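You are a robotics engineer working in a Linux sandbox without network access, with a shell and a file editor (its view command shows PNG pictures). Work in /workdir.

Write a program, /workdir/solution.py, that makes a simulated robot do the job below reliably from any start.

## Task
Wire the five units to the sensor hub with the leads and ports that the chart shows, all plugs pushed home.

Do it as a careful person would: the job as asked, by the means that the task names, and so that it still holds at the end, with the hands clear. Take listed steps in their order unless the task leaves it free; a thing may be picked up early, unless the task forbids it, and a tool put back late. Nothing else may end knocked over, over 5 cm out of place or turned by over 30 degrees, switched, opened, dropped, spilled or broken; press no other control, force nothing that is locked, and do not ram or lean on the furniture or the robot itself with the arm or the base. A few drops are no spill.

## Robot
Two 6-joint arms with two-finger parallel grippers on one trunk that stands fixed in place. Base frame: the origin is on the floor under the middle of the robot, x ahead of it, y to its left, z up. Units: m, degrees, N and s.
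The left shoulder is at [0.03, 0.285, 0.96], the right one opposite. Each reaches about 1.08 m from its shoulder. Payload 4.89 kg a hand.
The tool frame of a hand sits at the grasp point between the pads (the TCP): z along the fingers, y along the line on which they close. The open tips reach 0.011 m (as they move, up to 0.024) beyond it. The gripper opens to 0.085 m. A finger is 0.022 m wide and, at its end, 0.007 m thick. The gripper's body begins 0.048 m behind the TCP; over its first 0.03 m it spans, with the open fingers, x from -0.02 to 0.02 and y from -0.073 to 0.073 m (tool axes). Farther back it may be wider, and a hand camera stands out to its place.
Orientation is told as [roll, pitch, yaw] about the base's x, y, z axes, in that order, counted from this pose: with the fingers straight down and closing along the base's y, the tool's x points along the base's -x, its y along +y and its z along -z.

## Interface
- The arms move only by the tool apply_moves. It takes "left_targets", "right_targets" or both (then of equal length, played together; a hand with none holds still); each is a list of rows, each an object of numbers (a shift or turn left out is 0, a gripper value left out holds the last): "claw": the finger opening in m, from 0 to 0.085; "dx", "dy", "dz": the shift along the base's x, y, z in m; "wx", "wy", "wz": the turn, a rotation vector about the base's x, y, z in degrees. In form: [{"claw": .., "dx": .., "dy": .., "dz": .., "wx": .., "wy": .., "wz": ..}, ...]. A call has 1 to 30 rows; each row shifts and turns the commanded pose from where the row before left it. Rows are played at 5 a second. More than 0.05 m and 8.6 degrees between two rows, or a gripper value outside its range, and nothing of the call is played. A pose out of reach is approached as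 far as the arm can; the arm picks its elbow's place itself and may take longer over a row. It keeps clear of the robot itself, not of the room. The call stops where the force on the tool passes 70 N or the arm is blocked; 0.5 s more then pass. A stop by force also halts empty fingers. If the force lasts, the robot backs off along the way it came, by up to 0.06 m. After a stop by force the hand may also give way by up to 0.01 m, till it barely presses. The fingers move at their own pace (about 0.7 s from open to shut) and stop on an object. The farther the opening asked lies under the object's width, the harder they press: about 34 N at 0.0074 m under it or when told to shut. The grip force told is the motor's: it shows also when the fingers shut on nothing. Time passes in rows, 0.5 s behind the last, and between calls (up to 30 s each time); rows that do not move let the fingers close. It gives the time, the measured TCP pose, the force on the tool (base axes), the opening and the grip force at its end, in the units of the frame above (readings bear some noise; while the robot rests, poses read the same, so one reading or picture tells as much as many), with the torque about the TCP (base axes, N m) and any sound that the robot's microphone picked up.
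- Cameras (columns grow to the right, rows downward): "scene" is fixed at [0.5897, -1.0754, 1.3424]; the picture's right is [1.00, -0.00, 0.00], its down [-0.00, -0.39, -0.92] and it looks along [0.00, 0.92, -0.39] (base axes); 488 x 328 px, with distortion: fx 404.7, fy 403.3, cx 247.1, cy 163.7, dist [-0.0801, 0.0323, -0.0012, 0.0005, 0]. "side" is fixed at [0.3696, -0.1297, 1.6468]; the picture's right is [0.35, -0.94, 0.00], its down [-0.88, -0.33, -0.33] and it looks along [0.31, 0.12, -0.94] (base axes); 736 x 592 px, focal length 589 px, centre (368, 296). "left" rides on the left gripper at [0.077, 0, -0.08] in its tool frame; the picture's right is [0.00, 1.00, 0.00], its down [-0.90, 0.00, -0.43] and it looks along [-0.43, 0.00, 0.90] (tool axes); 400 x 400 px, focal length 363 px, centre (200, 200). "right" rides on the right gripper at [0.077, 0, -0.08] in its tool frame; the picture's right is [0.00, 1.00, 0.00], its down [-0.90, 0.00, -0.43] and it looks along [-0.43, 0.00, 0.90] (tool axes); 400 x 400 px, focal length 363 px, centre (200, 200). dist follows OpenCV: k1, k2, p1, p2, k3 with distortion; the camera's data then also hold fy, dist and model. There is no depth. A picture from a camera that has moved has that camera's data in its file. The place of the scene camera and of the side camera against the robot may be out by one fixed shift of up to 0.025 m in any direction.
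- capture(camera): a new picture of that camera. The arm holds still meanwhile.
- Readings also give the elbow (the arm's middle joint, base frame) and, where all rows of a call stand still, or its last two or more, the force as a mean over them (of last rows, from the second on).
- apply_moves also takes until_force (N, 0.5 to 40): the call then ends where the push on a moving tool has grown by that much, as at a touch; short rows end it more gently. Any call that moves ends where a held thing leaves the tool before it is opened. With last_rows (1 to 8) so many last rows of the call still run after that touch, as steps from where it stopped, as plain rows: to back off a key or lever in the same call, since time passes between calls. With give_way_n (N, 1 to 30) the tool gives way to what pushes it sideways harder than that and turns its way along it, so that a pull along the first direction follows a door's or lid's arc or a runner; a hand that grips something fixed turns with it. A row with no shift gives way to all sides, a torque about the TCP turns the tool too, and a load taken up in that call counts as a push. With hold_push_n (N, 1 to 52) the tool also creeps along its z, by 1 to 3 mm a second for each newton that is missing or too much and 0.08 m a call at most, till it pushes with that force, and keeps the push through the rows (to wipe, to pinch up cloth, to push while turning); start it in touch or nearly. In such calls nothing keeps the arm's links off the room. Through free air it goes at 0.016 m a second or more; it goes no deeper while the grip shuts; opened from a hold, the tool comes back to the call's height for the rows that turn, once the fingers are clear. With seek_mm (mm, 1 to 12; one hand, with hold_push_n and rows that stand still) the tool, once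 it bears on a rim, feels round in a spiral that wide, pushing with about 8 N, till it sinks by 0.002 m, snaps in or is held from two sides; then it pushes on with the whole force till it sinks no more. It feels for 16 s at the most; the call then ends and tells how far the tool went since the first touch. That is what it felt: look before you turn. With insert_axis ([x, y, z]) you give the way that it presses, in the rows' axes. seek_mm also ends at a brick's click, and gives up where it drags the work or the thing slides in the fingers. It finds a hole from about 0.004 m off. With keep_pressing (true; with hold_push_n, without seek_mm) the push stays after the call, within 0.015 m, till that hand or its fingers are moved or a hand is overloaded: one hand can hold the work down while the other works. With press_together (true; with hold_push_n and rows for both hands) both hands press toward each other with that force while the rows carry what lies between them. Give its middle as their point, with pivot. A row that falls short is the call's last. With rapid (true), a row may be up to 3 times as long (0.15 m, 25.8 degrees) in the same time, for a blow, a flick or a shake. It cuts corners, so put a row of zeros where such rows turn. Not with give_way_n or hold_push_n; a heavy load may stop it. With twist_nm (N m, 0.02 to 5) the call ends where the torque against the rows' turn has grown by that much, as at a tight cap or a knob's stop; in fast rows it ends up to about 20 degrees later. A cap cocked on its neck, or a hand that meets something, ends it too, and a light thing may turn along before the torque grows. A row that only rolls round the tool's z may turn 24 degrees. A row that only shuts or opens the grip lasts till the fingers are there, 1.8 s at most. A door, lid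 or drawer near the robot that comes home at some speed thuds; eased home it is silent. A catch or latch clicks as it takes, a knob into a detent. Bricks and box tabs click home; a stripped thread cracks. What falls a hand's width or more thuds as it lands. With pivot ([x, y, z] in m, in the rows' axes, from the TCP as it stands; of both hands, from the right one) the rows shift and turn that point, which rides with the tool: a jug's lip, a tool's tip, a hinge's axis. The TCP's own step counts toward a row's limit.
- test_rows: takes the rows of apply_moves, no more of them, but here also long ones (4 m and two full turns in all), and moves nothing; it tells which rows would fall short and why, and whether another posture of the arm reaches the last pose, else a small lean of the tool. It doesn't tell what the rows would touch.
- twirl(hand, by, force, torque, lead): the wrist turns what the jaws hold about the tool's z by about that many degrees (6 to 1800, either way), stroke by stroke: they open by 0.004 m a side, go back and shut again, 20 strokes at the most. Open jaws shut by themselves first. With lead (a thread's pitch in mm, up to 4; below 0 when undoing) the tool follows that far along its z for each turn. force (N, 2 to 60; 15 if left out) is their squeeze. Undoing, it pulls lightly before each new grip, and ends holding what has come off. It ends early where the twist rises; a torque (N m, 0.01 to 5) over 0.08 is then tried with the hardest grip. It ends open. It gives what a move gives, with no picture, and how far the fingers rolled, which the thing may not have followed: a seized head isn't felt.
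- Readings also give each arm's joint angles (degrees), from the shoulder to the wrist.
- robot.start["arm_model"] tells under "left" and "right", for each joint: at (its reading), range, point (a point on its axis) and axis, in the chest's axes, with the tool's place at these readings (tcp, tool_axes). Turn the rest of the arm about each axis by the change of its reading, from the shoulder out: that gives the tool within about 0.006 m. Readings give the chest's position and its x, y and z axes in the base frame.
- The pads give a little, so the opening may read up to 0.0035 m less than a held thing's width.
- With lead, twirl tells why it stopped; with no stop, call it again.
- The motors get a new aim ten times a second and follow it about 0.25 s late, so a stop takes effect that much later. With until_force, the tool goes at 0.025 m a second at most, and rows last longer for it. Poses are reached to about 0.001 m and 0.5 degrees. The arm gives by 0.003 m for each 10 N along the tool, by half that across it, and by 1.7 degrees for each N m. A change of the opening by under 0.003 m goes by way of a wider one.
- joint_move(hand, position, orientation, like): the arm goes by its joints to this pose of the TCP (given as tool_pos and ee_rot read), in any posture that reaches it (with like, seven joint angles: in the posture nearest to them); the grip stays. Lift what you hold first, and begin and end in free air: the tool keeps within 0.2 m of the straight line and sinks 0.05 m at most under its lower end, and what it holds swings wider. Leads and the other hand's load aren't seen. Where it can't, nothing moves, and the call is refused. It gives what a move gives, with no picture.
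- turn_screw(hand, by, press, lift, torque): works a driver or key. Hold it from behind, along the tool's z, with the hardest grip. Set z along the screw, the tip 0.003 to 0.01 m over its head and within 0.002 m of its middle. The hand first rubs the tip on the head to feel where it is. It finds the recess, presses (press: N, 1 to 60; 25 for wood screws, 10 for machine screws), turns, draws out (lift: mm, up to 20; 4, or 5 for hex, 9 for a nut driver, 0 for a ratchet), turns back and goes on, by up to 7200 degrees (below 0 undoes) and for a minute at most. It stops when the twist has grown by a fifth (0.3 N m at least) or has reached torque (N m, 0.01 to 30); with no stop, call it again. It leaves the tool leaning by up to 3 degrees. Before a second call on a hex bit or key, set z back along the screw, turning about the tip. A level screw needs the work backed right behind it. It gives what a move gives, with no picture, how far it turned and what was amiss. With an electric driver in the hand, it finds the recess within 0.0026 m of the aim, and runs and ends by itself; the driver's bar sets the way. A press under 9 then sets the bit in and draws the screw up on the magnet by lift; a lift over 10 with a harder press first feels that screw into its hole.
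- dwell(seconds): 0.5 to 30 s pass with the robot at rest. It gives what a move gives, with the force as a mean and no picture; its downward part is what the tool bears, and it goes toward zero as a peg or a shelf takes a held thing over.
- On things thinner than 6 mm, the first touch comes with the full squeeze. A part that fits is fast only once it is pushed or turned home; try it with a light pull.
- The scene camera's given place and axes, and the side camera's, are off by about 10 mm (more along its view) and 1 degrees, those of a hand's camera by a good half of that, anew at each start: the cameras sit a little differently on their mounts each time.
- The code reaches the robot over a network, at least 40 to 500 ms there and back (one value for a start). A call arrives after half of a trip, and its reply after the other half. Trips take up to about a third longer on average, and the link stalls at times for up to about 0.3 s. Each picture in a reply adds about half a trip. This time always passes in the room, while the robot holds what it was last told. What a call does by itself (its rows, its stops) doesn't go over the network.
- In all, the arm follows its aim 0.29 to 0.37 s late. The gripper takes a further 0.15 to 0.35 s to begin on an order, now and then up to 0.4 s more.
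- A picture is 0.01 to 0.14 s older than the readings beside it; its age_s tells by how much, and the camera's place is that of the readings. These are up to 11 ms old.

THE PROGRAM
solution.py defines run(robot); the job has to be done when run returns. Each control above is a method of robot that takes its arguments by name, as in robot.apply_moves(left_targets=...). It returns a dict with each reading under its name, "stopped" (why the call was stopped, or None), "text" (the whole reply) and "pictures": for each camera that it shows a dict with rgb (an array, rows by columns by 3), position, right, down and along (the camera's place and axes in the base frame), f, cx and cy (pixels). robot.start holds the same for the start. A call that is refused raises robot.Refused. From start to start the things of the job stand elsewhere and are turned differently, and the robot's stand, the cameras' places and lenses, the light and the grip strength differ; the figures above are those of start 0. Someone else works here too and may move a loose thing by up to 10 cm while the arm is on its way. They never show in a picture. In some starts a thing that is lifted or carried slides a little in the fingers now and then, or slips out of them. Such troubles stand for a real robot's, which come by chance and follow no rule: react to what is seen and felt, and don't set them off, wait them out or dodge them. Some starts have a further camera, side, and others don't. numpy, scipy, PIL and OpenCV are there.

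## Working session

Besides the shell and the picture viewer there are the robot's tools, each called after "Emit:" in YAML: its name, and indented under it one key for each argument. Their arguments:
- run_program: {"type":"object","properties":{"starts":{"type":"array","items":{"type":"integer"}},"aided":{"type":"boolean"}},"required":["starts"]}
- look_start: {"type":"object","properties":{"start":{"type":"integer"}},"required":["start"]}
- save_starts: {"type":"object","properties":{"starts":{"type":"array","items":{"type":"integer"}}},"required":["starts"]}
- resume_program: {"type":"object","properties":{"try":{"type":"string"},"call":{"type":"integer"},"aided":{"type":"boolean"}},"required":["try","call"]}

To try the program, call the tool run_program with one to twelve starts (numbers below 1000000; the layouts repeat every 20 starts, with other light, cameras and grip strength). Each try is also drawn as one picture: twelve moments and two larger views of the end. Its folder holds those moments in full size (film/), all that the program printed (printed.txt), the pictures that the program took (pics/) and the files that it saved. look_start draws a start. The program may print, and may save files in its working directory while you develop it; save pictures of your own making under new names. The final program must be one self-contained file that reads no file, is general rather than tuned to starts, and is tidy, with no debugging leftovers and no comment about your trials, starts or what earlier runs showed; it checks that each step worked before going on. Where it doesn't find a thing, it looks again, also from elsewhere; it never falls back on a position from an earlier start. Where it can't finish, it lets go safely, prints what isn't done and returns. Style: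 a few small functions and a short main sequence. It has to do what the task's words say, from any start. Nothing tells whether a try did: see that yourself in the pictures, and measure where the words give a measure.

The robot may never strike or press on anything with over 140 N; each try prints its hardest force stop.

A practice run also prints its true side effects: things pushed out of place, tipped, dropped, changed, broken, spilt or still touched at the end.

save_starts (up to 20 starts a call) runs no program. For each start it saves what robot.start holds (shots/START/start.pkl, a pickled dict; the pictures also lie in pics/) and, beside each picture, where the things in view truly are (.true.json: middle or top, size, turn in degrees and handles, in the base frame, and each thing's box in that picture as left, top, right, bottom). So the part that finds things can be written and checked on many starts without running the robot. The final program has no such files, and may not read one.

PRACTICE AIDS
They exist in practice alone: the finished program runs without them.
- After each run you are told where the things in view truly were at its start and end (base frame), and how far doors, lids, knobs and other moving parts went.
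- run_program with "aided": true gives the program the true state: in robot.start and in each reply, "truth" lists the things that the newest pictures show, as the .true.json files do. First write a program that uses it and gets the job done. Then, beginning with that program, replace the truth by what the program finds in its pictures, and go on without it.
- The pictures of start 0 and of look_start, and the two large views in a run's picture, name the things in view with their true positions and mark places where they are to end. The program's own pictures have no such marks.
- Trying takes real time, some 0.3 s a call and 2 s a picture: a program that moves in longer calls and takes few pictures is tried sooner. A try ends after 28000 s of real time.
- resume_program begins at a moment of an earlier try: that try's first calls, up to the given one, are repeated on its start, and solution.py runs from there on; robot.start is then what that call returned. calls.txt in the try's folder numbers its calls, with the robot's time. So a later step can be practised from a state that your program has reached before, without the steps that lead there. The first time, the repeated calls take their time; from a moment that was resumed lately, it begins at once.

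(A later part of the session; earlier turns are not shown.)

Emit:
run_program:
  starts: [47,50,52,53,58,41,42,43,48,51,54,55]

```text
start 47: the program ran to its end; ended at 829 s after 412 calls; force stops 0; side effects: none; picture: runs/008_start47/film.png
truly, at the start (base frame, m): green lead middle [0.457, 0.162, 0.743]; green plug middle [0.529, 0.241, 0.747], turned -57.0 degrees; green plug middle [0.559, 0.196, 0.747], turned -57.0 degrees; red lead middle [0.546, 0.009, 0.744]; red plug middle [0.563, 0.12, 0.747], turned -22.0 degrees; red plug middle [0.607, 0.089, 0.747], turned -18.0 degrees; white lead middle [0.802, -0.271, 0.743]; white plug middle [0.827, -0.167, 0.747], turned -28.0 degrees; white plug middle [0.875, -0.192, 0.747], turned -28.0 degrees; blue lead middle [0.688, -0.093, 0.743]; blue plug middle [0.76, -0.014, 0.747], turned -57.0 degrees; blue plug middle [0.789, -0.059, 0.747], turned -57.0 degrees; yellow lead middle [0.63, -0.006, 0.744]; yellow plug middle [0.705, 0.07, 0.747], turned -57.0 degrees; yellow plug middle [0.733, 0.024, 0.747], turned -61.0 degrees
truly, at the end (base frame, m): green lead middle [0.576, 0.13, 0.76]; green plug middle [0.576, 0.261, 0.78], turned -44.0 degrees; green plug middle [0.706, 0.131, 0.78], turned -45.0 degrees; red lead middle [0.624, 0.082, 0.761]; red plug middle [0.629, 0.208, 0.78], turned -45.0 degrees; red plug middle [0.757, 0.08, 0.78], turned -45.0 degrees; white lead middle [0.802, -0.086, 0.761]; white plug middle [0.782, 0.054, 0.78], turned -45.0 degrees; white plug middle [0.94, -0.103, 0.78], turned -45.0 degrees; blue lead middle [0.749, -0.032, 0.759]; blue plug middle [0.731, 0.105, 0.78], turned -45.0 degrees; blue plug middle [0.887, -0.05,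 0.78], turned -45.0 degrees; yellow lead middle [0.703, 0.015, 0.764]; yellow plug middle [0.68, 0.156, 0.78], turned -45.0 degrees; yellow plug middle [0.834, 0.003, 0.78], turned -45.0 degrees

start 50: the program ran to its end; ended at 723 s after 352 calls; force stops 0; side effects: none; picture: runs/008_start50/film.png
truly, at the start (base frame, m): green lead middle [0.458, 0.04, 0.744]; green plug middle [0.497, 0.147, 0.747], turned -30.0 degrees; green plug middle [0.532, 0.107, 0.748], turned -30.0 degrees; red lead middle [0.536, 0.03, 0.744]; red plug middle [0.612, 0.103, 0.747], turned -61.0 degrees; red plug middle [0.636, 0.066, 0.747], turned -56.0 degrees; white lead middle [0.744, -0.29, 0.743]; white plug middle [0.745, -0.183, 0.747], turned -16.0 degrees; white plug middle [0.798, -0.198, 0.747], turned -15.0 degrees; blue lead middle [0.769, -0.143, 0.743]; blue plug middle [0.811, -0.045, 0.747], turned -38.0 degrees; blue plug middle [0.854, -0.078, 0.747], turned -38.0 degrees; yellow lead middle [0.701, -0.08, 0.743]; yellow plug middle [0.717, 0.026, 0.747], turned -24.0 degrees; yellow plug middle [0.767, 0.004, 0.747], turned -24.0 degrees; wiring chart middle [0.9, 0.221, 0.873], turned -45.0 degrees
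truly, at the end (base frame, m): green lead middle [0.573, 0.134, 0.763]; green plug middle [0.576, 0.261, 0.78], turned -45.0 degrees; green plug middle [0.706, 0.131, 0.781], turned -45.0 degrees; red lead middle [0.626, 0.078, 0.762]; red plug middle [0.629, 0.208, 0.781], turned -45.0 degrees; red plug middle [0.757, 0.08, 0.78], turned -45.0 degrees; white lead middle [0.801, -0.086, 0.761]; white plug middle [0.782, 0.054, 0.78], turned -44.0 degrees; white plug middle [0.939, -0.103, 0.78], turned -46.0 degrees; blue lead middle [0.749, -0.034, 0.764]; blue plug middle [0.731, 0.105, 0.78], turned -45.0 degrees; blue plug middle [0.887, -0.05, 0.78], turned -45.0 degrees; yellow lead middle [0.697, 0.018, 0.76]; yellow plug middle [0.68, 0.156, 0.78], turned -45.0 degrees; yellow plug middle [0.834, 0.003, 0.78], turned -45.0 degrees

start 52: the program ran to its end; ended at 735 s after 340 calls; force stops 0; side effects: none; picture: runs/008_start52/film.png
truly, at the start (base frame, m): green lead middle [0.406, 0.023, 0.744]; green plug middle [0.473, 0.108, 0.747], turned -54.0 degrees; green plug middle [0.505, 0.063, 0.747], turned -51.0 degrees; red lead middle [0.48, 0.008, 0.743]; red plug middle [0.575, 0.057, 0.747], turned -77.0 degrees; red plug middle [0.587, 0.004, 0.747], turned -77.0 degrees; white lead middle [0.603, -0.242, 0.742]; white plug middle [0.681, -0.168, 0.748], turned -61.0 degrees; white plug middle [0.707, -0.216, 0.747], turned -61.0 degrees; blue lead middle [0.679, -0.18, 0.751]; blue plug middle [0.719, -0.109, 0.747], turned -19.0 degrees; blue plug middle [0.77, -0.128, 0.747], turned -20.0 degrees; yellow lead middle [0.606, -0.056, 0.743]; yellow plug middle [0.632, 0.05, 0.747], turned -34.0 degrees;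 yellow plug middle [0.677, 0.02, 0.747], turned -34.0 degrees; wiring chart middle [0.865, 0.186, 0.873], turned -45.0 degrees
truly, at the end (base frame, m): green lead middle [0.54, 0.094, 0.76]; green plug middle [0.54, 0.226, 0.78], turned -45.0 degrees; green plug middle [0.67, 0.095, 0.779], turned -45.0 degrees; red lead middle [0.591, 0.042, 0.761]; red plug middle [0.593, 0.172, 0.78], turned -45.0 degrees; red plug middle [0.721, 0.045, 0.78], turned -45.0 degrees; white lead middle [0.763, -0.12, 0.76]; white plug middle [0.747, 0.019, 0.78], turned -44.0 degrees; white plug middle [0.904, -0.138, 0.78], turned -48.0 degrees; blue lead middle [0.711, -0.062, 0.77]; blue plug middle [0.696, 0.07, 0.78], turned -45.0 degrees; blue plug middle [0.851, -0.086, 0.78], turned -45.0 degrees; yellow lead middle [0.662, -0.02, 0.764]; yellow plug middle [0.645, 0.121, 0.78], turned -45.0 degrees; yellow plug middle [0.798, -0.033, 0.78], turned -45.0 degrees

start 53: the program ran to its end; ended at 1909 s after 877 calls; force stops 0; side effects: none; picture: runs/008_start53/film.png
truly, at the start (base frame, m): green lead middle [0.5, 0.035, 0.746]; green plug middle [0.489, 0.141, 0.747], turned -9.0 degrees; green plug middle [0.547, 0.134, 0.748], turned -14.0 degrees; red lead middle [0.514, 0.051, 0.76]; red plug middle [0.594, 0.114, 0.747], turned -98.0 degrees; red plug middle [0.619, 0.068, 0.748], turned 8.0 degrees; white lead middle [0.846, -0.222, 0.743]; white plug middle [0.859, -0.115, 0.747], turned -22.0 degrees; white plug middle [0.909, -0.135, 0.747], turned -22.0 degrees; blue lead middle [0.724, -0.187, 0.743]; blue plug middle [0.732, -0.081, 0.747], turned -19.0 degrees; blue plug middle [0.783, -0.099, 0.747], turned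 -19.0 degrees; yellow lead middle [0.686, -0.072, 0.743]; yellow plug middle [0.72, 0.029, 0.747], turned -34.0 degrees; yellow plug middle [0.765, -0.001, 0.747], turned -34.0 degrees; wiring chart middle [0.9, 0.221, 0.873], turned -45.0 degrees
truly, at the end (base frame, m): green lead middle [0.584, 0.124, 0.759]; green plug middle [0.576, 0.26, 0.78], turned -43.0 degrees; green plug middle [0.706, 0.131, 0.78], turned -45.0 degrees; red lead middle [0.55, 0.132, 0.762]; red plug middle [0.628, 0.208, 0.78], turned 135.0 degrees; red plug middle [0.608, 0.044, 0.748], turned 36.0 degrees; white lead middle [0.801, -0.086, 0.763]; white plug middle [0.782, 0.054, 0.78], turned -45.0 degrees; white plug middle [0.94, -0.103, 0.78], turned -45.0 degrees; blue lead middle [0.749, -0.033, 0.762]; blue plug middle [0.731, 0.105, 0.78], turned -45.0 degrees; blue plug middle [0.887, -0.05, 0.78], turned -45.0 degrees; yellow lead middle [0.697, 0.019, 0.759]; yellow plug middle [0.68, 0.156, 0.78], turned -45.0 degrees; yellow plug middle [0.834, 0.003, 0.78], turned -45.0 degrees
Not done: these leads are not plugged in at both ends: red

start 58: the program ran to its end; ended at 750 s after 329 calls; force stops 0; side effects: none; picture: runs/008_start58/film.png
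truly, at the start (base frame, m): green lead middle [0.454, -0.193, 0.743]; green plug middle [0.49, -0.093, 0.747], turned -37.0 degrees; green plug middle [0.555, -0.139, 0.747], turned -51.0 degrees; red lead middle [0.553, -0.136, 0.744]; red plug middle [0.574, -0.031, 0.747], turned -26.0 degrees; red plug middle [0.619, -0.053, 0.747], turned -23.0 degrees; white lead middle [0.738, -0.417, 0.743]; white plug middle [0.759, -0.312, 0.747], turned -25.0 degrees; white plug middle [0.807, -0.335, 0.747], turned -25.0 degrees; blue lead middle [0.634, -0.255, 0.743]; blue plug middle [0.724, -0.199, 0.747], turned -72.0 degrees; blue plug middle [0.743, -0.25, 0.747], turned -73.0 degrees; yellow lead middle [0.577, -0.212, 0.744]; yellow plug middle [0.657, -0.134, 0.747], turned -55.0 degrees; yellow plug middle [0.67, -0.176, 0.747], turned -52.0 degrees
truly, at the end (base frame, m): green lead middle [0.54, -0.047, 0.76]; green plug middle [0.54, 0.084, 0.78], turned -45.0 degrees; green plug middle [0.67, -0.046, 0.78], turned -45.0 degrees; red lead middle [0.591, -0.099, 0.76]; red plug middle [0.593, 0.031, 0.78], turned -45.0 degrees; red plug middle [0.721, -0.097, 0.78], turned -45.0 degrees; white lead middle [0.765, -0.263, 0.764]; white plug middle [0.747, -0.122, 0.78], turned -45.0 degrees; white plug middle [0.905, -0.28, 0.78], turned -45.0 degrees; blue lead middle [0.712, -0.209, 0.764]; blue plug middle [0.696, -0.071, 0.78], turned -45.0 degrees; blue plug middle [0.851, -0.227, 0.781], turned -45.0 degrees; yellow lead middle [0.66, -0.159, 0.763]; yellow plug middle [0.645, -0.021, 0.78], turned -45.0 degrees; yellow plug middle [0.798, -0.174, 0.78], turned -45.0 degrees

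start 41: the program ran to its end; ended at 874 s after 438 calls; force stops 0; side effects: none; picture: runs/008_start41/film.png
truly, at the start (base frame, m): green lead middle [0.43, 0.086, 0.744]; green plug middle [0.497, 0.177, 0.747], turned -45.0 degrees; green plug middle [0.522, 0.127, 0.747], turned -48.0 degrees; red lead middle [0.443, 0.013, 0.744]; red plug middle [0.526, 0.061, 0.748], turned -81.0 degrees; red plug middle [0.559, 0.023, 0.747], turned -73.0 degrees; white lead middle [0.738, -0.279, 0.743]; white plug middle [0.801, -0.192, 0.747], turned -50.0 degrees; white plug middle [0.836, -0.233, 0.747], turned -50.0 degrees; blue lead middle [0.752, -0.176, 0.743]; blue plug middle [0.813, -0.088, 0.747], turned -49.0 degrees; blue plug middle [0.848, -0.129, 0.747], turned -49.0 degrees; yellow lead middle [0.666, -0.132, 0.743]; yellow plug middle [0.672, -0.026, 0.747], turned -18.0 degrees; yellow plug middle [0.724, -0.043, 0.747], turned -18.0 degrees; wiring chart middle [0.865, 0.186, 0.873], turned -45.0 degrees
truly, at the end (base frame, m): green lead middle [0.545, 0.115, 0.769]; green plug middle [0.67, 0.095, 0.78], turned -47.0 degrees; green plug middle [0.541, 0.224, 0.78], turned -42.0 degrees; red lead middle [0.587, 0.045, 0.765]; red plug middle [0.593, 0.173, 0.78], turned -45.0 degrees; red plug middle [0.721, 0.045, 0.78], turned -46.0 degrees; white lead middle [0.765, -0.121, 0.764]; white plug middle [0.747, 0.019, 0.78], turned -45.0 degrees; white plug middle [0.905, -0.139, 0.78], turned -45.0 degrees; blue lead middle [0.714, -0.068, 0.762]; blue plug middle [0.696, 0.07, 0.78], turned -45.0 degrees; blue plug middle [0.851, -0.086, 0.78], turned -45.0 degrees; yellow lead middle [0.661, -0.016,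 0.759]; yellow plug middle [0.645, 0.121, 0.78], turned -45.0 degrees; yellow plug middle [0.798, -0.032, 0.78], turned -45.0 degrees

start 42: the program ran to its end; ended at 725 s after 317 calls; force stops 0; side effects: none; picture: runs/008_start42/film.png
truly, at the start (base frame, m): green lead middle [0.424, 0.089, 0.743]; green plug middle [0.472, 0.184, 0.747], turned -41.0 degrees; green plug middle [0.513, 0.149, 0.747], turned -41.0 degrees; red lead middle [0.499, 0.032, 0.743]; red plug middle [0.546, 0.129, 0.747], turned -40.0 degrees; red plug middle [0.587, 0.094, 0.747], turned -40.0 degrees; white lead middle [0.784, -0.291, 0.743]; white plug middle [0.825, -0.192, 0.747], turned -36.0 degrees; white plug middle [0.868, -0.224, 0.747], turned -36.0 degrees; blue lead middle [0.703, -0.148, 0.743]; blue plug middle [0.789, -0.084, 0.747], turned -68.0 degrees; blue plug middle [0.809, -0.135, 0.747], turned -68.0 degrees; yellow lead middle [0.605, -0.132, 0.743]; yellow plug middle [0.601, -0.026, 0.747], turned -13.0 degrees; yellow plug middle [0.654, -0.037, 0.747], turned -13.0 degrees; wiring chart middle [0.865, 0.186, 0.873], turned -45.0 degrees
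truly, at the end (base frame, m): green lead middle [0.54, 0.095, 0.759]; green plug middle [0.54, 0.226, 0.78], turned -45.0 degrees; green plug middle [0.67, 0.095, 0.78], turned -45.0 degrees; red lead middle [0.591, 0.043, 0.76]; red plug middle [0.593, 0.173, 0.78], turned -45.0 degrees; red plug middle [0.721, 0.045, 0.78], turned -45.0 degrees; white lead middle [0.765, -0.122, 0.764]; white plug middle [0.747, 0.019, 0.78], turned -45.0 degrees; white plug middle [0.904, -0.139, 0.78], turned -45.0 degrees; blue lead middle [0.713, -0.069, 0.763]; blue plug middle [0.696, 0.07, 0.78], turned -45.0 degrees; blue plug middle [0.851, -0.086, 0.78], turned -45.0 degrees; yellow lead middle [0.66, -0.017, 0.762]; yellow plug middle [0.645, 0.121, 0.779], turned -45.0 degrees; yellow plug middle [0.798, -0.033, 0.779], turned -45.0 degrees

start 43: the program ran to its end; ended at 687 s after 296 calls; force stops 0; side effects: none; picture: runs/008_start43/film.png
truly, at the start (base frame, m): green lead middle [0.389, 0.008, 0.743]; green plug middle [0.445, 0.099, 0.747], turned -46.0 degrees; green plug middle [0.482, 0.06, 0.747], turned -46.0 degrees; red lead middle [0.511, -0.002, 0.744]; red plug middle [0.575, 0.085, 0.747], turned -49.0 degrees; red plug middle [0.61, 0.04, 0.747], turned -55.0 degrees; white lead middle [0.787, -0.244, 0.743]; white plug middle [0.814, -0.14, 0.747], turned -29.0 degrees; white plug middle [0.861, -0.166, 0.747], turned -29.0 degrees; blue lead middle [0.711, -0.16, 0.743]; blue plug middle [0.748, -0.06, 0.747], turned -35.0 degrees; blue plug middle [0.792, -0.09, 0.747], turned -35.0 degrees; yellow lead middle [0.573, -0.029, 0.743]; yellow plug middle [0.667, 0.021, 0.747], turned -77.0 degrees; yellow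 plug middle [0.68, -0.031, 0.747], turned -77.0 degrees; wiring chart middle [0.863, 0.184, 0.873], turned -44.0 degrees
truly, at the end (base frame, m): green lead middle [0.54, 0.095, 0.76]; green plug middle [0.54, 0.226, 0.78], turned -45.0 degrees; green plug middle [0.67, 0.095, 0.78], turned -45.0 degrees; red lead middle [0.591, 0.043, 0.76]; red plug middle [0.593, 0.173, 0.78], turned -45.0 degrees; red plug middle [0.721, 0.045, 0.78], turned -45.0 degrees; white lead middle [0.765, -0.122, 0.763]; white plug middle [0.747, 0.019, 0.78], turned -45.0 degrees; white plug middle [0.904, -0.139, 0.78], turned -45.0 degrees; blue lead middle [0.713, -0.069, 0.763]; blue plug middle [0.696, 0.07, 0.78], turned -45.0 degrees; blue plug middle [0.851, -0.086, 0.78], turned -45.0 degrees; yellow lead middle [0.66, -0.017, 0.762]; yellow plug middle [0.645, 0.121, 0.779], turned -45.0 degrees; yellow plug middle [0.798, -0.033, 0.78], turned -45.0 degrees

start 48: the program ran to its end; ended at 1291 s after 747 calls; force stops 0; side effects: none; picture: runs/008_start48/film.png
truly, at the start (base frame, m): green lead middle [0.459, -0.151, 0.743]; green plug middle [0.519, -0.062, 0.747], turned -48.0 degrees; green plug middle [0.555, -0.102, 0.747], turned -48.0 degrees; red lead middle [0.571, -0.076, 0.743]; red plug middle [0.605, 0.026, 0.747], turned -33.0 degrees; red plug middle [0.65, -0.003, 0.747], turned -33.0 degrees; white lead middle [0.714, -0.404, 0.743]; white plug middle [0.77, -0.312, 0.747], turned -45.0 degrees; white plug middle [0.807, -0.35, 0.747], turned -45.0 degrees; blue lead middle [0.672, -0.319, 0.743]; blue plug middle [0.717, -0.222, 0.747], turned -39.0 degrees; blue plug middle [0.759, -0.256, 0.747], turned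 -39.0 degrees; yellow lead middle [0.594, -0.158, 0.743]; yellow plug middle [0.688, -0.101, 0.747], turned -83.0 degrees; yellow plug middle [0.695, -0.155, 0.747], turned -83.0 degrees; wiring chart middle [0.9, 0.08, 0.873], turned -45.0 degrees
truly, at the end (base frame, m): green lead middle [0.59, -0.02, 0.762]; green plug middle [0.576, 0.119, 0.781], turned -44.0 degrees; green plug middle [0.706, -0.011, 0.78], turned -45.0 degrees; red lead middle [0.618, -0.05, 0.762]; red plug middle [0.629, 0.067, 0.78], turned -45.0 degrees; red plug middle [0.757, -0.061, 0.78], turned -45.0 degrees; white lead middle [0.678, -0.324, 0.743]; white plug middle [0.762, -0.195, 0.747], turned -37.0 degrees; white plug middle [0.753, -0.447, 0.747], turned -130.0 degrees; blue lead middle [0.746, -0.172, 0.761]; blue plug middle [0.731, -0.036, 0.779], turned -45.0 degrees; blue plug middle [0.886, -0.191, 0.78], turned -47.0 degrees; yellow lead middle [0.699, -0.126, 0.765]; yellow plug middle [0.68, 0.015, 0.78], turned -45.0 degrees; yellow plug middle [0.834, -0.138, 0.78], turned -45.0 degrees
Not done: these leads are not plugged in at both ends: white

start 51: the program ran to its end; ended at 738 s after 310 calls; force stops 0; side effects: none; picture: runs/008_start51/film.png
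truly, at the start (base frame, m): green lead middle [0.46, 0.087, 0.743]; green plug middle [0.542, 0.157, 0.747], turned -64.0 degrees; green plug middle [0.565, 0.108, 0.747], turned -64.0 degrees; red lead middle [0.586, 0.028, 0.743]; red plug middle [0.672, 0.092, 0.747], turned -68.0 degrees; red plug middle [0.692, 0.042, 0.747], turned -68.0 degrees; white lead middle [0.811, -0.234, 0.743]; white plug middle [0.856, -0.137, 0.747], turned -40.0 degrees; white plug middle [0.898, -0.171, 0.747], turned -40.0 degrees; blue lead middle [0.744, -0.124, 0.743]; blue plug middle [0.799, -0.035, 0.747], turned -44.0 degrees; blue plug middle [0.839, -0.071, 0.747], turned -49.0 degrees; yellow lead middle [0.669, -0.081, 0.743]; yellow plug middle [0.723, 0.012, 0.747], turned -45.0 degrees; yellow plug middle [0.761, -0.027, 0.747], turned -45.0 degrees
truly, at the end (base frame, m): green lead middle [0.611, 0.095, 0.76]; green plug middle [0.611, 0.226, 0.78], turned -45.0 degrees; green plug middle [0.741, 0.096, 0.78], turned -45.0 degrees; red lead middle [0.662, 0.043, 0.76]; red plug middle [0.664, 0.173, 0.78], turned -45.0 degrees; red plug middle [0.792, 0.045, 0.78], turned -45.0 degrees; white lead middle [0.836, -0.121, 0.763]; white plug middle [0.818, 0.019, 0.78], turned -45.0 degrees; white plug middle [0.975, -0.139, 0.78], turned -45.0 degrees; blue lead middle [0.783, -0.068, 0.762]; blue plug middle [0.767, 0.07, 0.78], turned -45.0 degrees; blue plug middle [0.922, -0.086, 0.779], turned -45.0 degrees; yellow lead middle [0.731, -0.017, 0.763]; yellow plug middle [0.716, 0.121, 0.78], turned -45.0 degrees; yellow plug middle [0.869, -0.033, 0.78], turned -45.0 degrees

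start 54: the program ran to its end; ended at 657 s after 300 calls; force stops 0; side effects: none; picture: runs/008_start54/film.png
truly, at the start (base frame, m): green lead middle [0.456, 0.056, 0.743]; green plug middle [0.501, 0.153, 0.747], turned -40.0 degrees; green plug middle [0.543, 0.119, 0.747], turned -40.0 degrees; red lead middle [0.536, -0.025, 0.743]; red plug middle [0.568, 0.078, 0.747], turned -32.0 degrees; red plug middle [0.614, 0.049, 0.747], turned -32.0 degrees; white lead middle [0.659, -0.29, 0.742]; white plug middle [0.726, -0.207, 0.747], turned -53.0 degrees; white plug middle [0.758, -0.25, 0.747], turned -53.0 degrees; blue lead middle [0.707, -0.151, 0.743]; blue plug middle [0.777, -0.071, 0.747], turned -56.0 degrees; blue plug middle [0.807, -0.115, 0.747], turned -56.0 degrees; yellow lead middle [0.618, -0.107, 0.743]; yellow plug middle [0.637, -0.002, 0.747], turned -25.0 degrees; yellow plug middle [0.686, -0.025, 0.747], turned -25.0 degrees; wiring chart middle [0.866, 0.182, 0.873], turned -47.0 degrees
truly, at the end (base frame, m): green lead middle [0.54, 0.095, 0.76]; green plug middle [0.54, 0.226, 0.78], turned -45.0 degrees; green plug middle [0.67, 0.095, 0.78], turned -45.0 degrees; red lead middle [0.591, 0.043, 0.76]; red plug middle [0.593, 0.173, 0.78], turned -45.0 degrees; red plug middle [0.721, 0.045, 0.78], turned -45.0 degrees; white lead middle [0.766, -0.121, 0.76]; white plug middle [0.747, 0.019, 0.78], turned -44.0 degrees; white plug middle [0.905, -0.139, 0.78], turned -45.0 degrees; blue lead middle [0.713, -0.069, 0.766]; blue plug middle [0.696, 0.07, 0.78], turned -45.0 degrees; blue plug middle [0.852, -0.086, 0.78], turned -45.0 degrees; yellow lead middle [0.66, -0.017, 0.764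]; yellow plug middle [0.645, 0.121, 0.78], turned -45.0 degrees; yellow plug middle [0.798, -0.033, 0.78], turned -45.0 degrees

start 55: the program ran to its end; ended at 1158 s after 614 calls; force stops 0; side effects: none; picture: runs/008_start55/film.png
truly, at the start (base frame, m): green lead middle [0.327, 0.061, 0.743]; green plug middle [0.415, 0.121, 0.747], turned -70.0 degrees; green plug middle [0.434, 0.07, 0.747], turned -70.0 degrees; red lead middle [0.387, -0.042, 0.743]; red plug middle [0.471, 0.025, 0.747], turned -66.0 degrees; red plug middle [0.493, -0.025, 0.747], turned -66.0 degrees; white lead middle [0.573, -0.311, 0.743]; white plug middle [0.672, -0.268, 0.747], turned -81.0 degrees; white plug middle [0.68, -0.322, 0.747], turned -81.0 degrees; blue lead middle [0.633, -0.202, 0.743]; blue plug middle [0.675, -0.104, 0.747], turned -38.0 degrees; blue plug middle [0.718, -0.137, 0.747], turned -38.0 degrees; yellow lead middle [0.482, -0.136, 0.743]; yellow plug middle [0.569, -0.073, 0.747], turned -69.0 degrees; yellow plug middle [0.588, -0.124, 0.747], turned -69.0 degrees; wiring chart middle [0.794, 0.115, 0.873], turned -45.0 degrees
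truly, at the end (base frame, m): green lead middle [0.474, 0.019, 0.764]; green plug middle [0.47, 0.155, 0.78], turned -45.0 degrees; green plug middle [0.6, 0.025, 0.78], turned -45.0 degrees; red lead middle [0.543, -0.059, 0.756]; red plug middle [0.651, -0.026, 0.78], turned -45.0 degrees; red plug middle [0.609, -0.024, 0.747], turned -42.0 degrees; white lead middle [0.694, -0.192, 0.763]; white plug middle [0.676, -0.052, 0.78], turned -45.0 degrees; white plug middle [0.834, -0.209, 0.78], turned -45.0 degrees; blue lead middle [0.643, -0.138, 0.759]; blue plug middle [0.625, -0.001, 0.78], turned -45.0 degrees; blue plug middle [0.781, -0.156, 0.78], turned -45.0 degrees; yellow lead middle [0.59, -0.088, 0.762]; yellow plug middle [0.574, 0.05, 0.78], turned -45.0 degrees; yellow plug middle [0.728, -0.103, 0.78], turned -45.0 degrees
Not done: these leads are not plugged in at both ends: red
```

```bash
cd /workdir; python3 summ.py 008 | sed -E 's/SHORTc([0-9]+)\[[^]]*\]/~/g' | cut -c1-900
```

```text
008_start41 | YELLOW: P@41 t C7@55 h s1 C2@71 h | BLUE: P@91 t C8@105 h s1 C4@121 h | GREEN: P@141 t C0@155 h s1 C3@171 clut160 F1 s1 | RED: P@181 t C1@195 clut245 F1 C5@197 h s1 C1@213 clut258 F1 s1 | WHITE: P@219 t C9@233 h s1 C6@249 h | INSPECT@263 ok | GREEN: s1 C3@279 clut342 F1 s1 P@283 t HEARD pop, thud c296 s1 C3@297 h | INSPECT@311 -1.4/0.85 -0.2/0.86 2.0/0.15 ok | GREEN: s1 C0@327 F1 s1 P@337 s1 C0@339 F1 s1 P@349 t s1 C0@363 h | RED: s1 C1@379 F1 s1 P@381 t s1 C1@395 clut65 F1 s1 P@399 t s1 C1@413 h | INSPECT@427 ok END 874.1 n=10
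008_start42 | GREEN: P@41 t C0@55 h s1 C3@71 clut38 F1 s1 P@75 t s1 C3@89 h | RED: P@109 t C1@123 h s1 C5@139 h | YELLOW: P@159 t C2@173 F1 C7@180 h s1 C2@196 h | BLUE: P@216 t C8@230 h s1 C4@246 h | WHITE: P@262 t C9@276 h s1 C6@292 h | INSPECT@306 ok END 725.1 n=10
008_start43 | GREEN: C0@41 h s1 C3@57 clut23 F1 s1 P@61 t s1 C3@75 h | RED: P@95 t C1@109 h s1 C5@125 h | YELLOW: P@145 t C2@159 h s1 C7@175 h | BLUE: P@195 t C8@209 h s1 C4@225 h | WHITE: P@241 t C9@255 h s1 C6@271 h | INSPECT@285 ok END 687.0 n=10
008_start47 | GREEN: P@41 t C0@55 h s1 C3@71 h | BLUE: P@91 t C4@105 h s1 C8@121 h | WHITE: ~ P@141 t C9@155 h s1 C6@171 h | RED: P@191 t C1@205 h s1 C5@221 clut184 F1 s1 | YELLOW: P@227 t C2@241 clut46 F1 C7@243 clut34 F1 P@247 t C7@261 h s1 C2@277 clut157 F1 s1 | INSPECT@281 ok | RED: s1 C5@297 clut127 F1 s1 P@301 t HEARD thud c314 s1 C5@315 h | YELLOW: s1 C2@333 F1 s1 P@337 t s1 C2@351 clut88 F1 s1 P@355 t s1 C2@369 clut71 F1 s1 P@373 t s1 C2@387 h | INSPECT@401 ok END 829.0 n=10
008_start48 | GREEN: C0@41 clut76 F1 C3@43 h s1 C0@59 clut20 F1 s1 | BLUE: P@69 t C8@83 h s1 C4@99 h | WHITE: s0 haul_in@125 P@125 s0 haul_in@135 P@135 t F3 s0 haul_in@150 P@150 t F3 s0 | RED: P@171 t C1@185 h s1 C5@201 h | YELLOW: P@217 t C2@231 h s1 C7@247 h | INSPECT@261 ok | GREEN: s1 C0@277 h | WHITE: s0 haul_in@299 P@299 t F3 s0 haul_in@314 P@314 s0 haul_in@322 P@322 t F3 s0 | INSPECT@337 ok | WHITE: s0 haul_in@355 P@355 t F3 s0 haul_in@370 P@370 t F3 s0 haul_in@385 P@385 t F3 s0 | INSPECT@403 ok | WHITE: s0 haul_in@421 P@421 t F3 s0 haul_in@436 P@436 t F3 s0 haul_in@451 P@451 t s0 | INSPECT@471 ok | WHITE: s0 haul_in@489 P@489 t s0 haul_in@509 P@509 t F3 s0 haul_in@527 P@527 s0 | INSPECT@535 ok | WHITE: s0 haul_in@553 P@553 t F3 s0 haul_in@571 P@571 s1 C6@581 F1 s0 haul_in@591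 P@591 t F3 s0 | INSPECT@609 ok | WHITE: s0 haul_in@627 P@627 t F3 s1 C6@642 F1 s1 haul_in@652 P@652 s0 ha
008_start50 | WHITE: C6@41 clut150 F1 C9@43 clut10 F1 P@47 t C6@61 clut170 F1 C9@63 h s1 C6@79 clut153 F1 s1 P@83 t s1 C6@97 clut18 F1 s1 P@101 t s1 C6@115 h | YELLOW: P@135 t C7@149 h s1 C2@165 h | BLUE: P@185 t C8@199 h s1 C4@215 h | GREEN: P@235 t C0@249 h s1 C3@265 clut142 F1 s1 | RED: P@271 t C1@285 h s1 C5@301 h | INSPECT@315 ok | GREEN: s1 C3@327 h | INSPECT@341 ok END 722.9 n=10
008_start51 | GREEN: P@41 t C0@55 h s1 C3@71 clut77 F1 s1 P@75 t s1 C3@89 h | RED: P@109 t C1@123 h s1 C5@139 h | YELLOW: P@159 t C2@173 h s1 C7@189 h | BLUE: P@209 t C4@223 h s1 C8@239 h | WHITE: P@255 t ~ C9@269 h ~ s1 C6@285 h | INSPECT@299 ok END 738.0 n=10
008_start52 | WHITE: C6@41 clut95 F1 C9@43 clut147 F1 P@47 t C6@61 h s1 C9@77 h | GREEN: P@97 t C0@111 h s1 C3@127 clut98 F1 s1 P@131 t s1 C3@145 h | RED: P@165 t C1@179 h s1 C5@195 h | BLUE: P@215 t C8@229 clut37 F1 C4@231 clut64 F1 P@235 t C4@249 h ~ ~ s1 C8@265 h | YELLOW: P@285 t C2@299 h s1 C7@315 h | INSPECT@329 ok END 734.8 n=10
008_start53 | YELLOW: P@41 t C7@55 h s1 C2@71 h | BLUE: P@91 t C8@105 h s1 C4@121 h | WHITE: ~ P@141 t C9@155 h s1 C6@171 h | GREEN: P@191 t C0@205 h s1 C3@227 clut293 F1 s1 | RED: s1 C5@239 clut221 F1 s1 haul_in@249 P@249 t P@263 t C5@279 clut172 F1 C1@281 clut317 F1 P@285 t s1 C5@305 clut248 F1 s1 | INSPECT@315 ok | RED: s1 C5@337 clut252 F1 s1 haul_in@347 P@347 t P@361 t C1@375 clut77 F1 C5@377 clut104 F1 P@381 t C1@395 clut137 F1 C5@397 clut167 F1 | GREEN: s1 C3@403 h | INSPECT@417 ok | RED: C1@429 clut137 F1 C5@431 clut169 F1 P@435 t C5@449 clut143 F1 C1@451 clut118 F1 P@455 t C5@469 clut156 F1 C1@471 clut128 F1 P@475 t C1@490 clut174 F1 C5@492 clut163 F1 | INSPECT@496 ok | RED: C1@508 clut171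 F1 C5@510 clut162 F1 P@514 t C5@528 clut174 F1 C1@530 clut119 F1 P@534 t C5@548 clut70 F1 C1@550 h s1 C5@566 clut74 F1 s1 P@570 t s1 C5@584 clut79 F1 | INSPECT@586 ok | RED: s1 C5@598 clut84 F
008_start54 | WHITE: C9@41 h s1 C6@57 clut29 F1 s1 P@65 t s1 C6@79 h | GREEN: P@99 t C0@113 h s1 C3@129 h | RED: P@149 t C1@163 h s1 C5@179 h | YELLOW: P@199 t C2@213 h s1 C7@229 h | BLUE: P@245 t C8@259 h s1 C4@275 h | INSPECT@289 ok END 657.0 n=10
008_start55 | WHITE: C9@41 h s1 C6@57 clut20 F1 s1 | GREEN: P@67 P@69 C0@71 h s1 C3@87 h | BLUE: P@107 t C4@121 h s1 C8@137 h | YELLOW: P@157 t C2@171 h s1 C7@187 h | RED: s1 C5@209 h s1 C1@225 F1 s1 | INSPECT@231 ok | RED: s1 C1@247 F1 s1 P@253 s1 C1@259 F1 s1 P@263 s1 C1@269 F1 s1 P@275 s1 C1@281 F1 s1 | WHITE: s1 C6@289 h | INSPECT@303 ok | RED: s1 C1@315 F1 s1 P@321 s1 C1@327 F1 s1 P@331 s1 C1@337 F1 s1 P@341 s1 C1@347 F1 s1 | INSPECT@351 ok | RED: s1 C1@365 F1 s1 P@371 s1 C1@377 F1 s1 P@381 s1 C1@387 F1 s1 P@391 s1 C1@397 F1 s1 | INSPECT@401 ok | RED: s1 C1@415 F1 s1 P@419 s1 C1@425 F1 s1 P@429 s1 C1@435 F1 s1 P@441 s1 C1@447 F1 s1 | INSPECT@453 ok | RED: s1 C1@467 F1 s1 P@473 s1 C1@477 F1 s1 P@483 s1 C1@487 F1 s1 P@493 s1 C1@497 F1 s1 | INSPECT@503 ok | RED: s1 C1@517 F1 s1 P@521 s1 C1@527 F1 s1 P@531 s1 C1@537 F1 s1 P@541 s1 C1@547 F1 s1 | INSPECT@551 ok | RED: s1 C1@565 F1 s1 P@5
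008_start58 | GREEN: C0@41 h s1 C3@57 h | RED: P@77 t C1@91 h s1 C5@107 clut40 F1 s1 P@111 t s1 C5@125 h | YELLOW: P@145 t C7@160 clut97 F1 C2@162 h s1 C7@178 h | BLUE: s1 C4@204 clut320 F1 s1 haul_in@214 P@214 t P@228 t C4@242 h s1 C8@258 h ~ ~ | WHITE: P@274 t C9@288 h s1 C6@304 h | INSPECT@318 ok END 749.8 n=10
```

```bash
cd /workdir && ls && wc -l src/*.py
```

```text
ba.py
base1.py
build.sh
coarse.py
exp1.py
lib.py
m1.py
m2.py
m3.py
m4.py
m5.py
m6.py
m7.py
mont.py
pics
plug.py
resume.py
runs
shots
show.py
solution.py
src
start0
summ.py
t1.py
t10.py
t11.py
t2.py
t3.py
t4.py
t5.py
t6.py
t7.py
t8.py
t9.py
tools.py
v
  108 src/a_core.py
  276 src/b_hand.py
  243 src/c_see.py
  316 src/d_act.py
   77 src/z_dev.py
 1020 total
```

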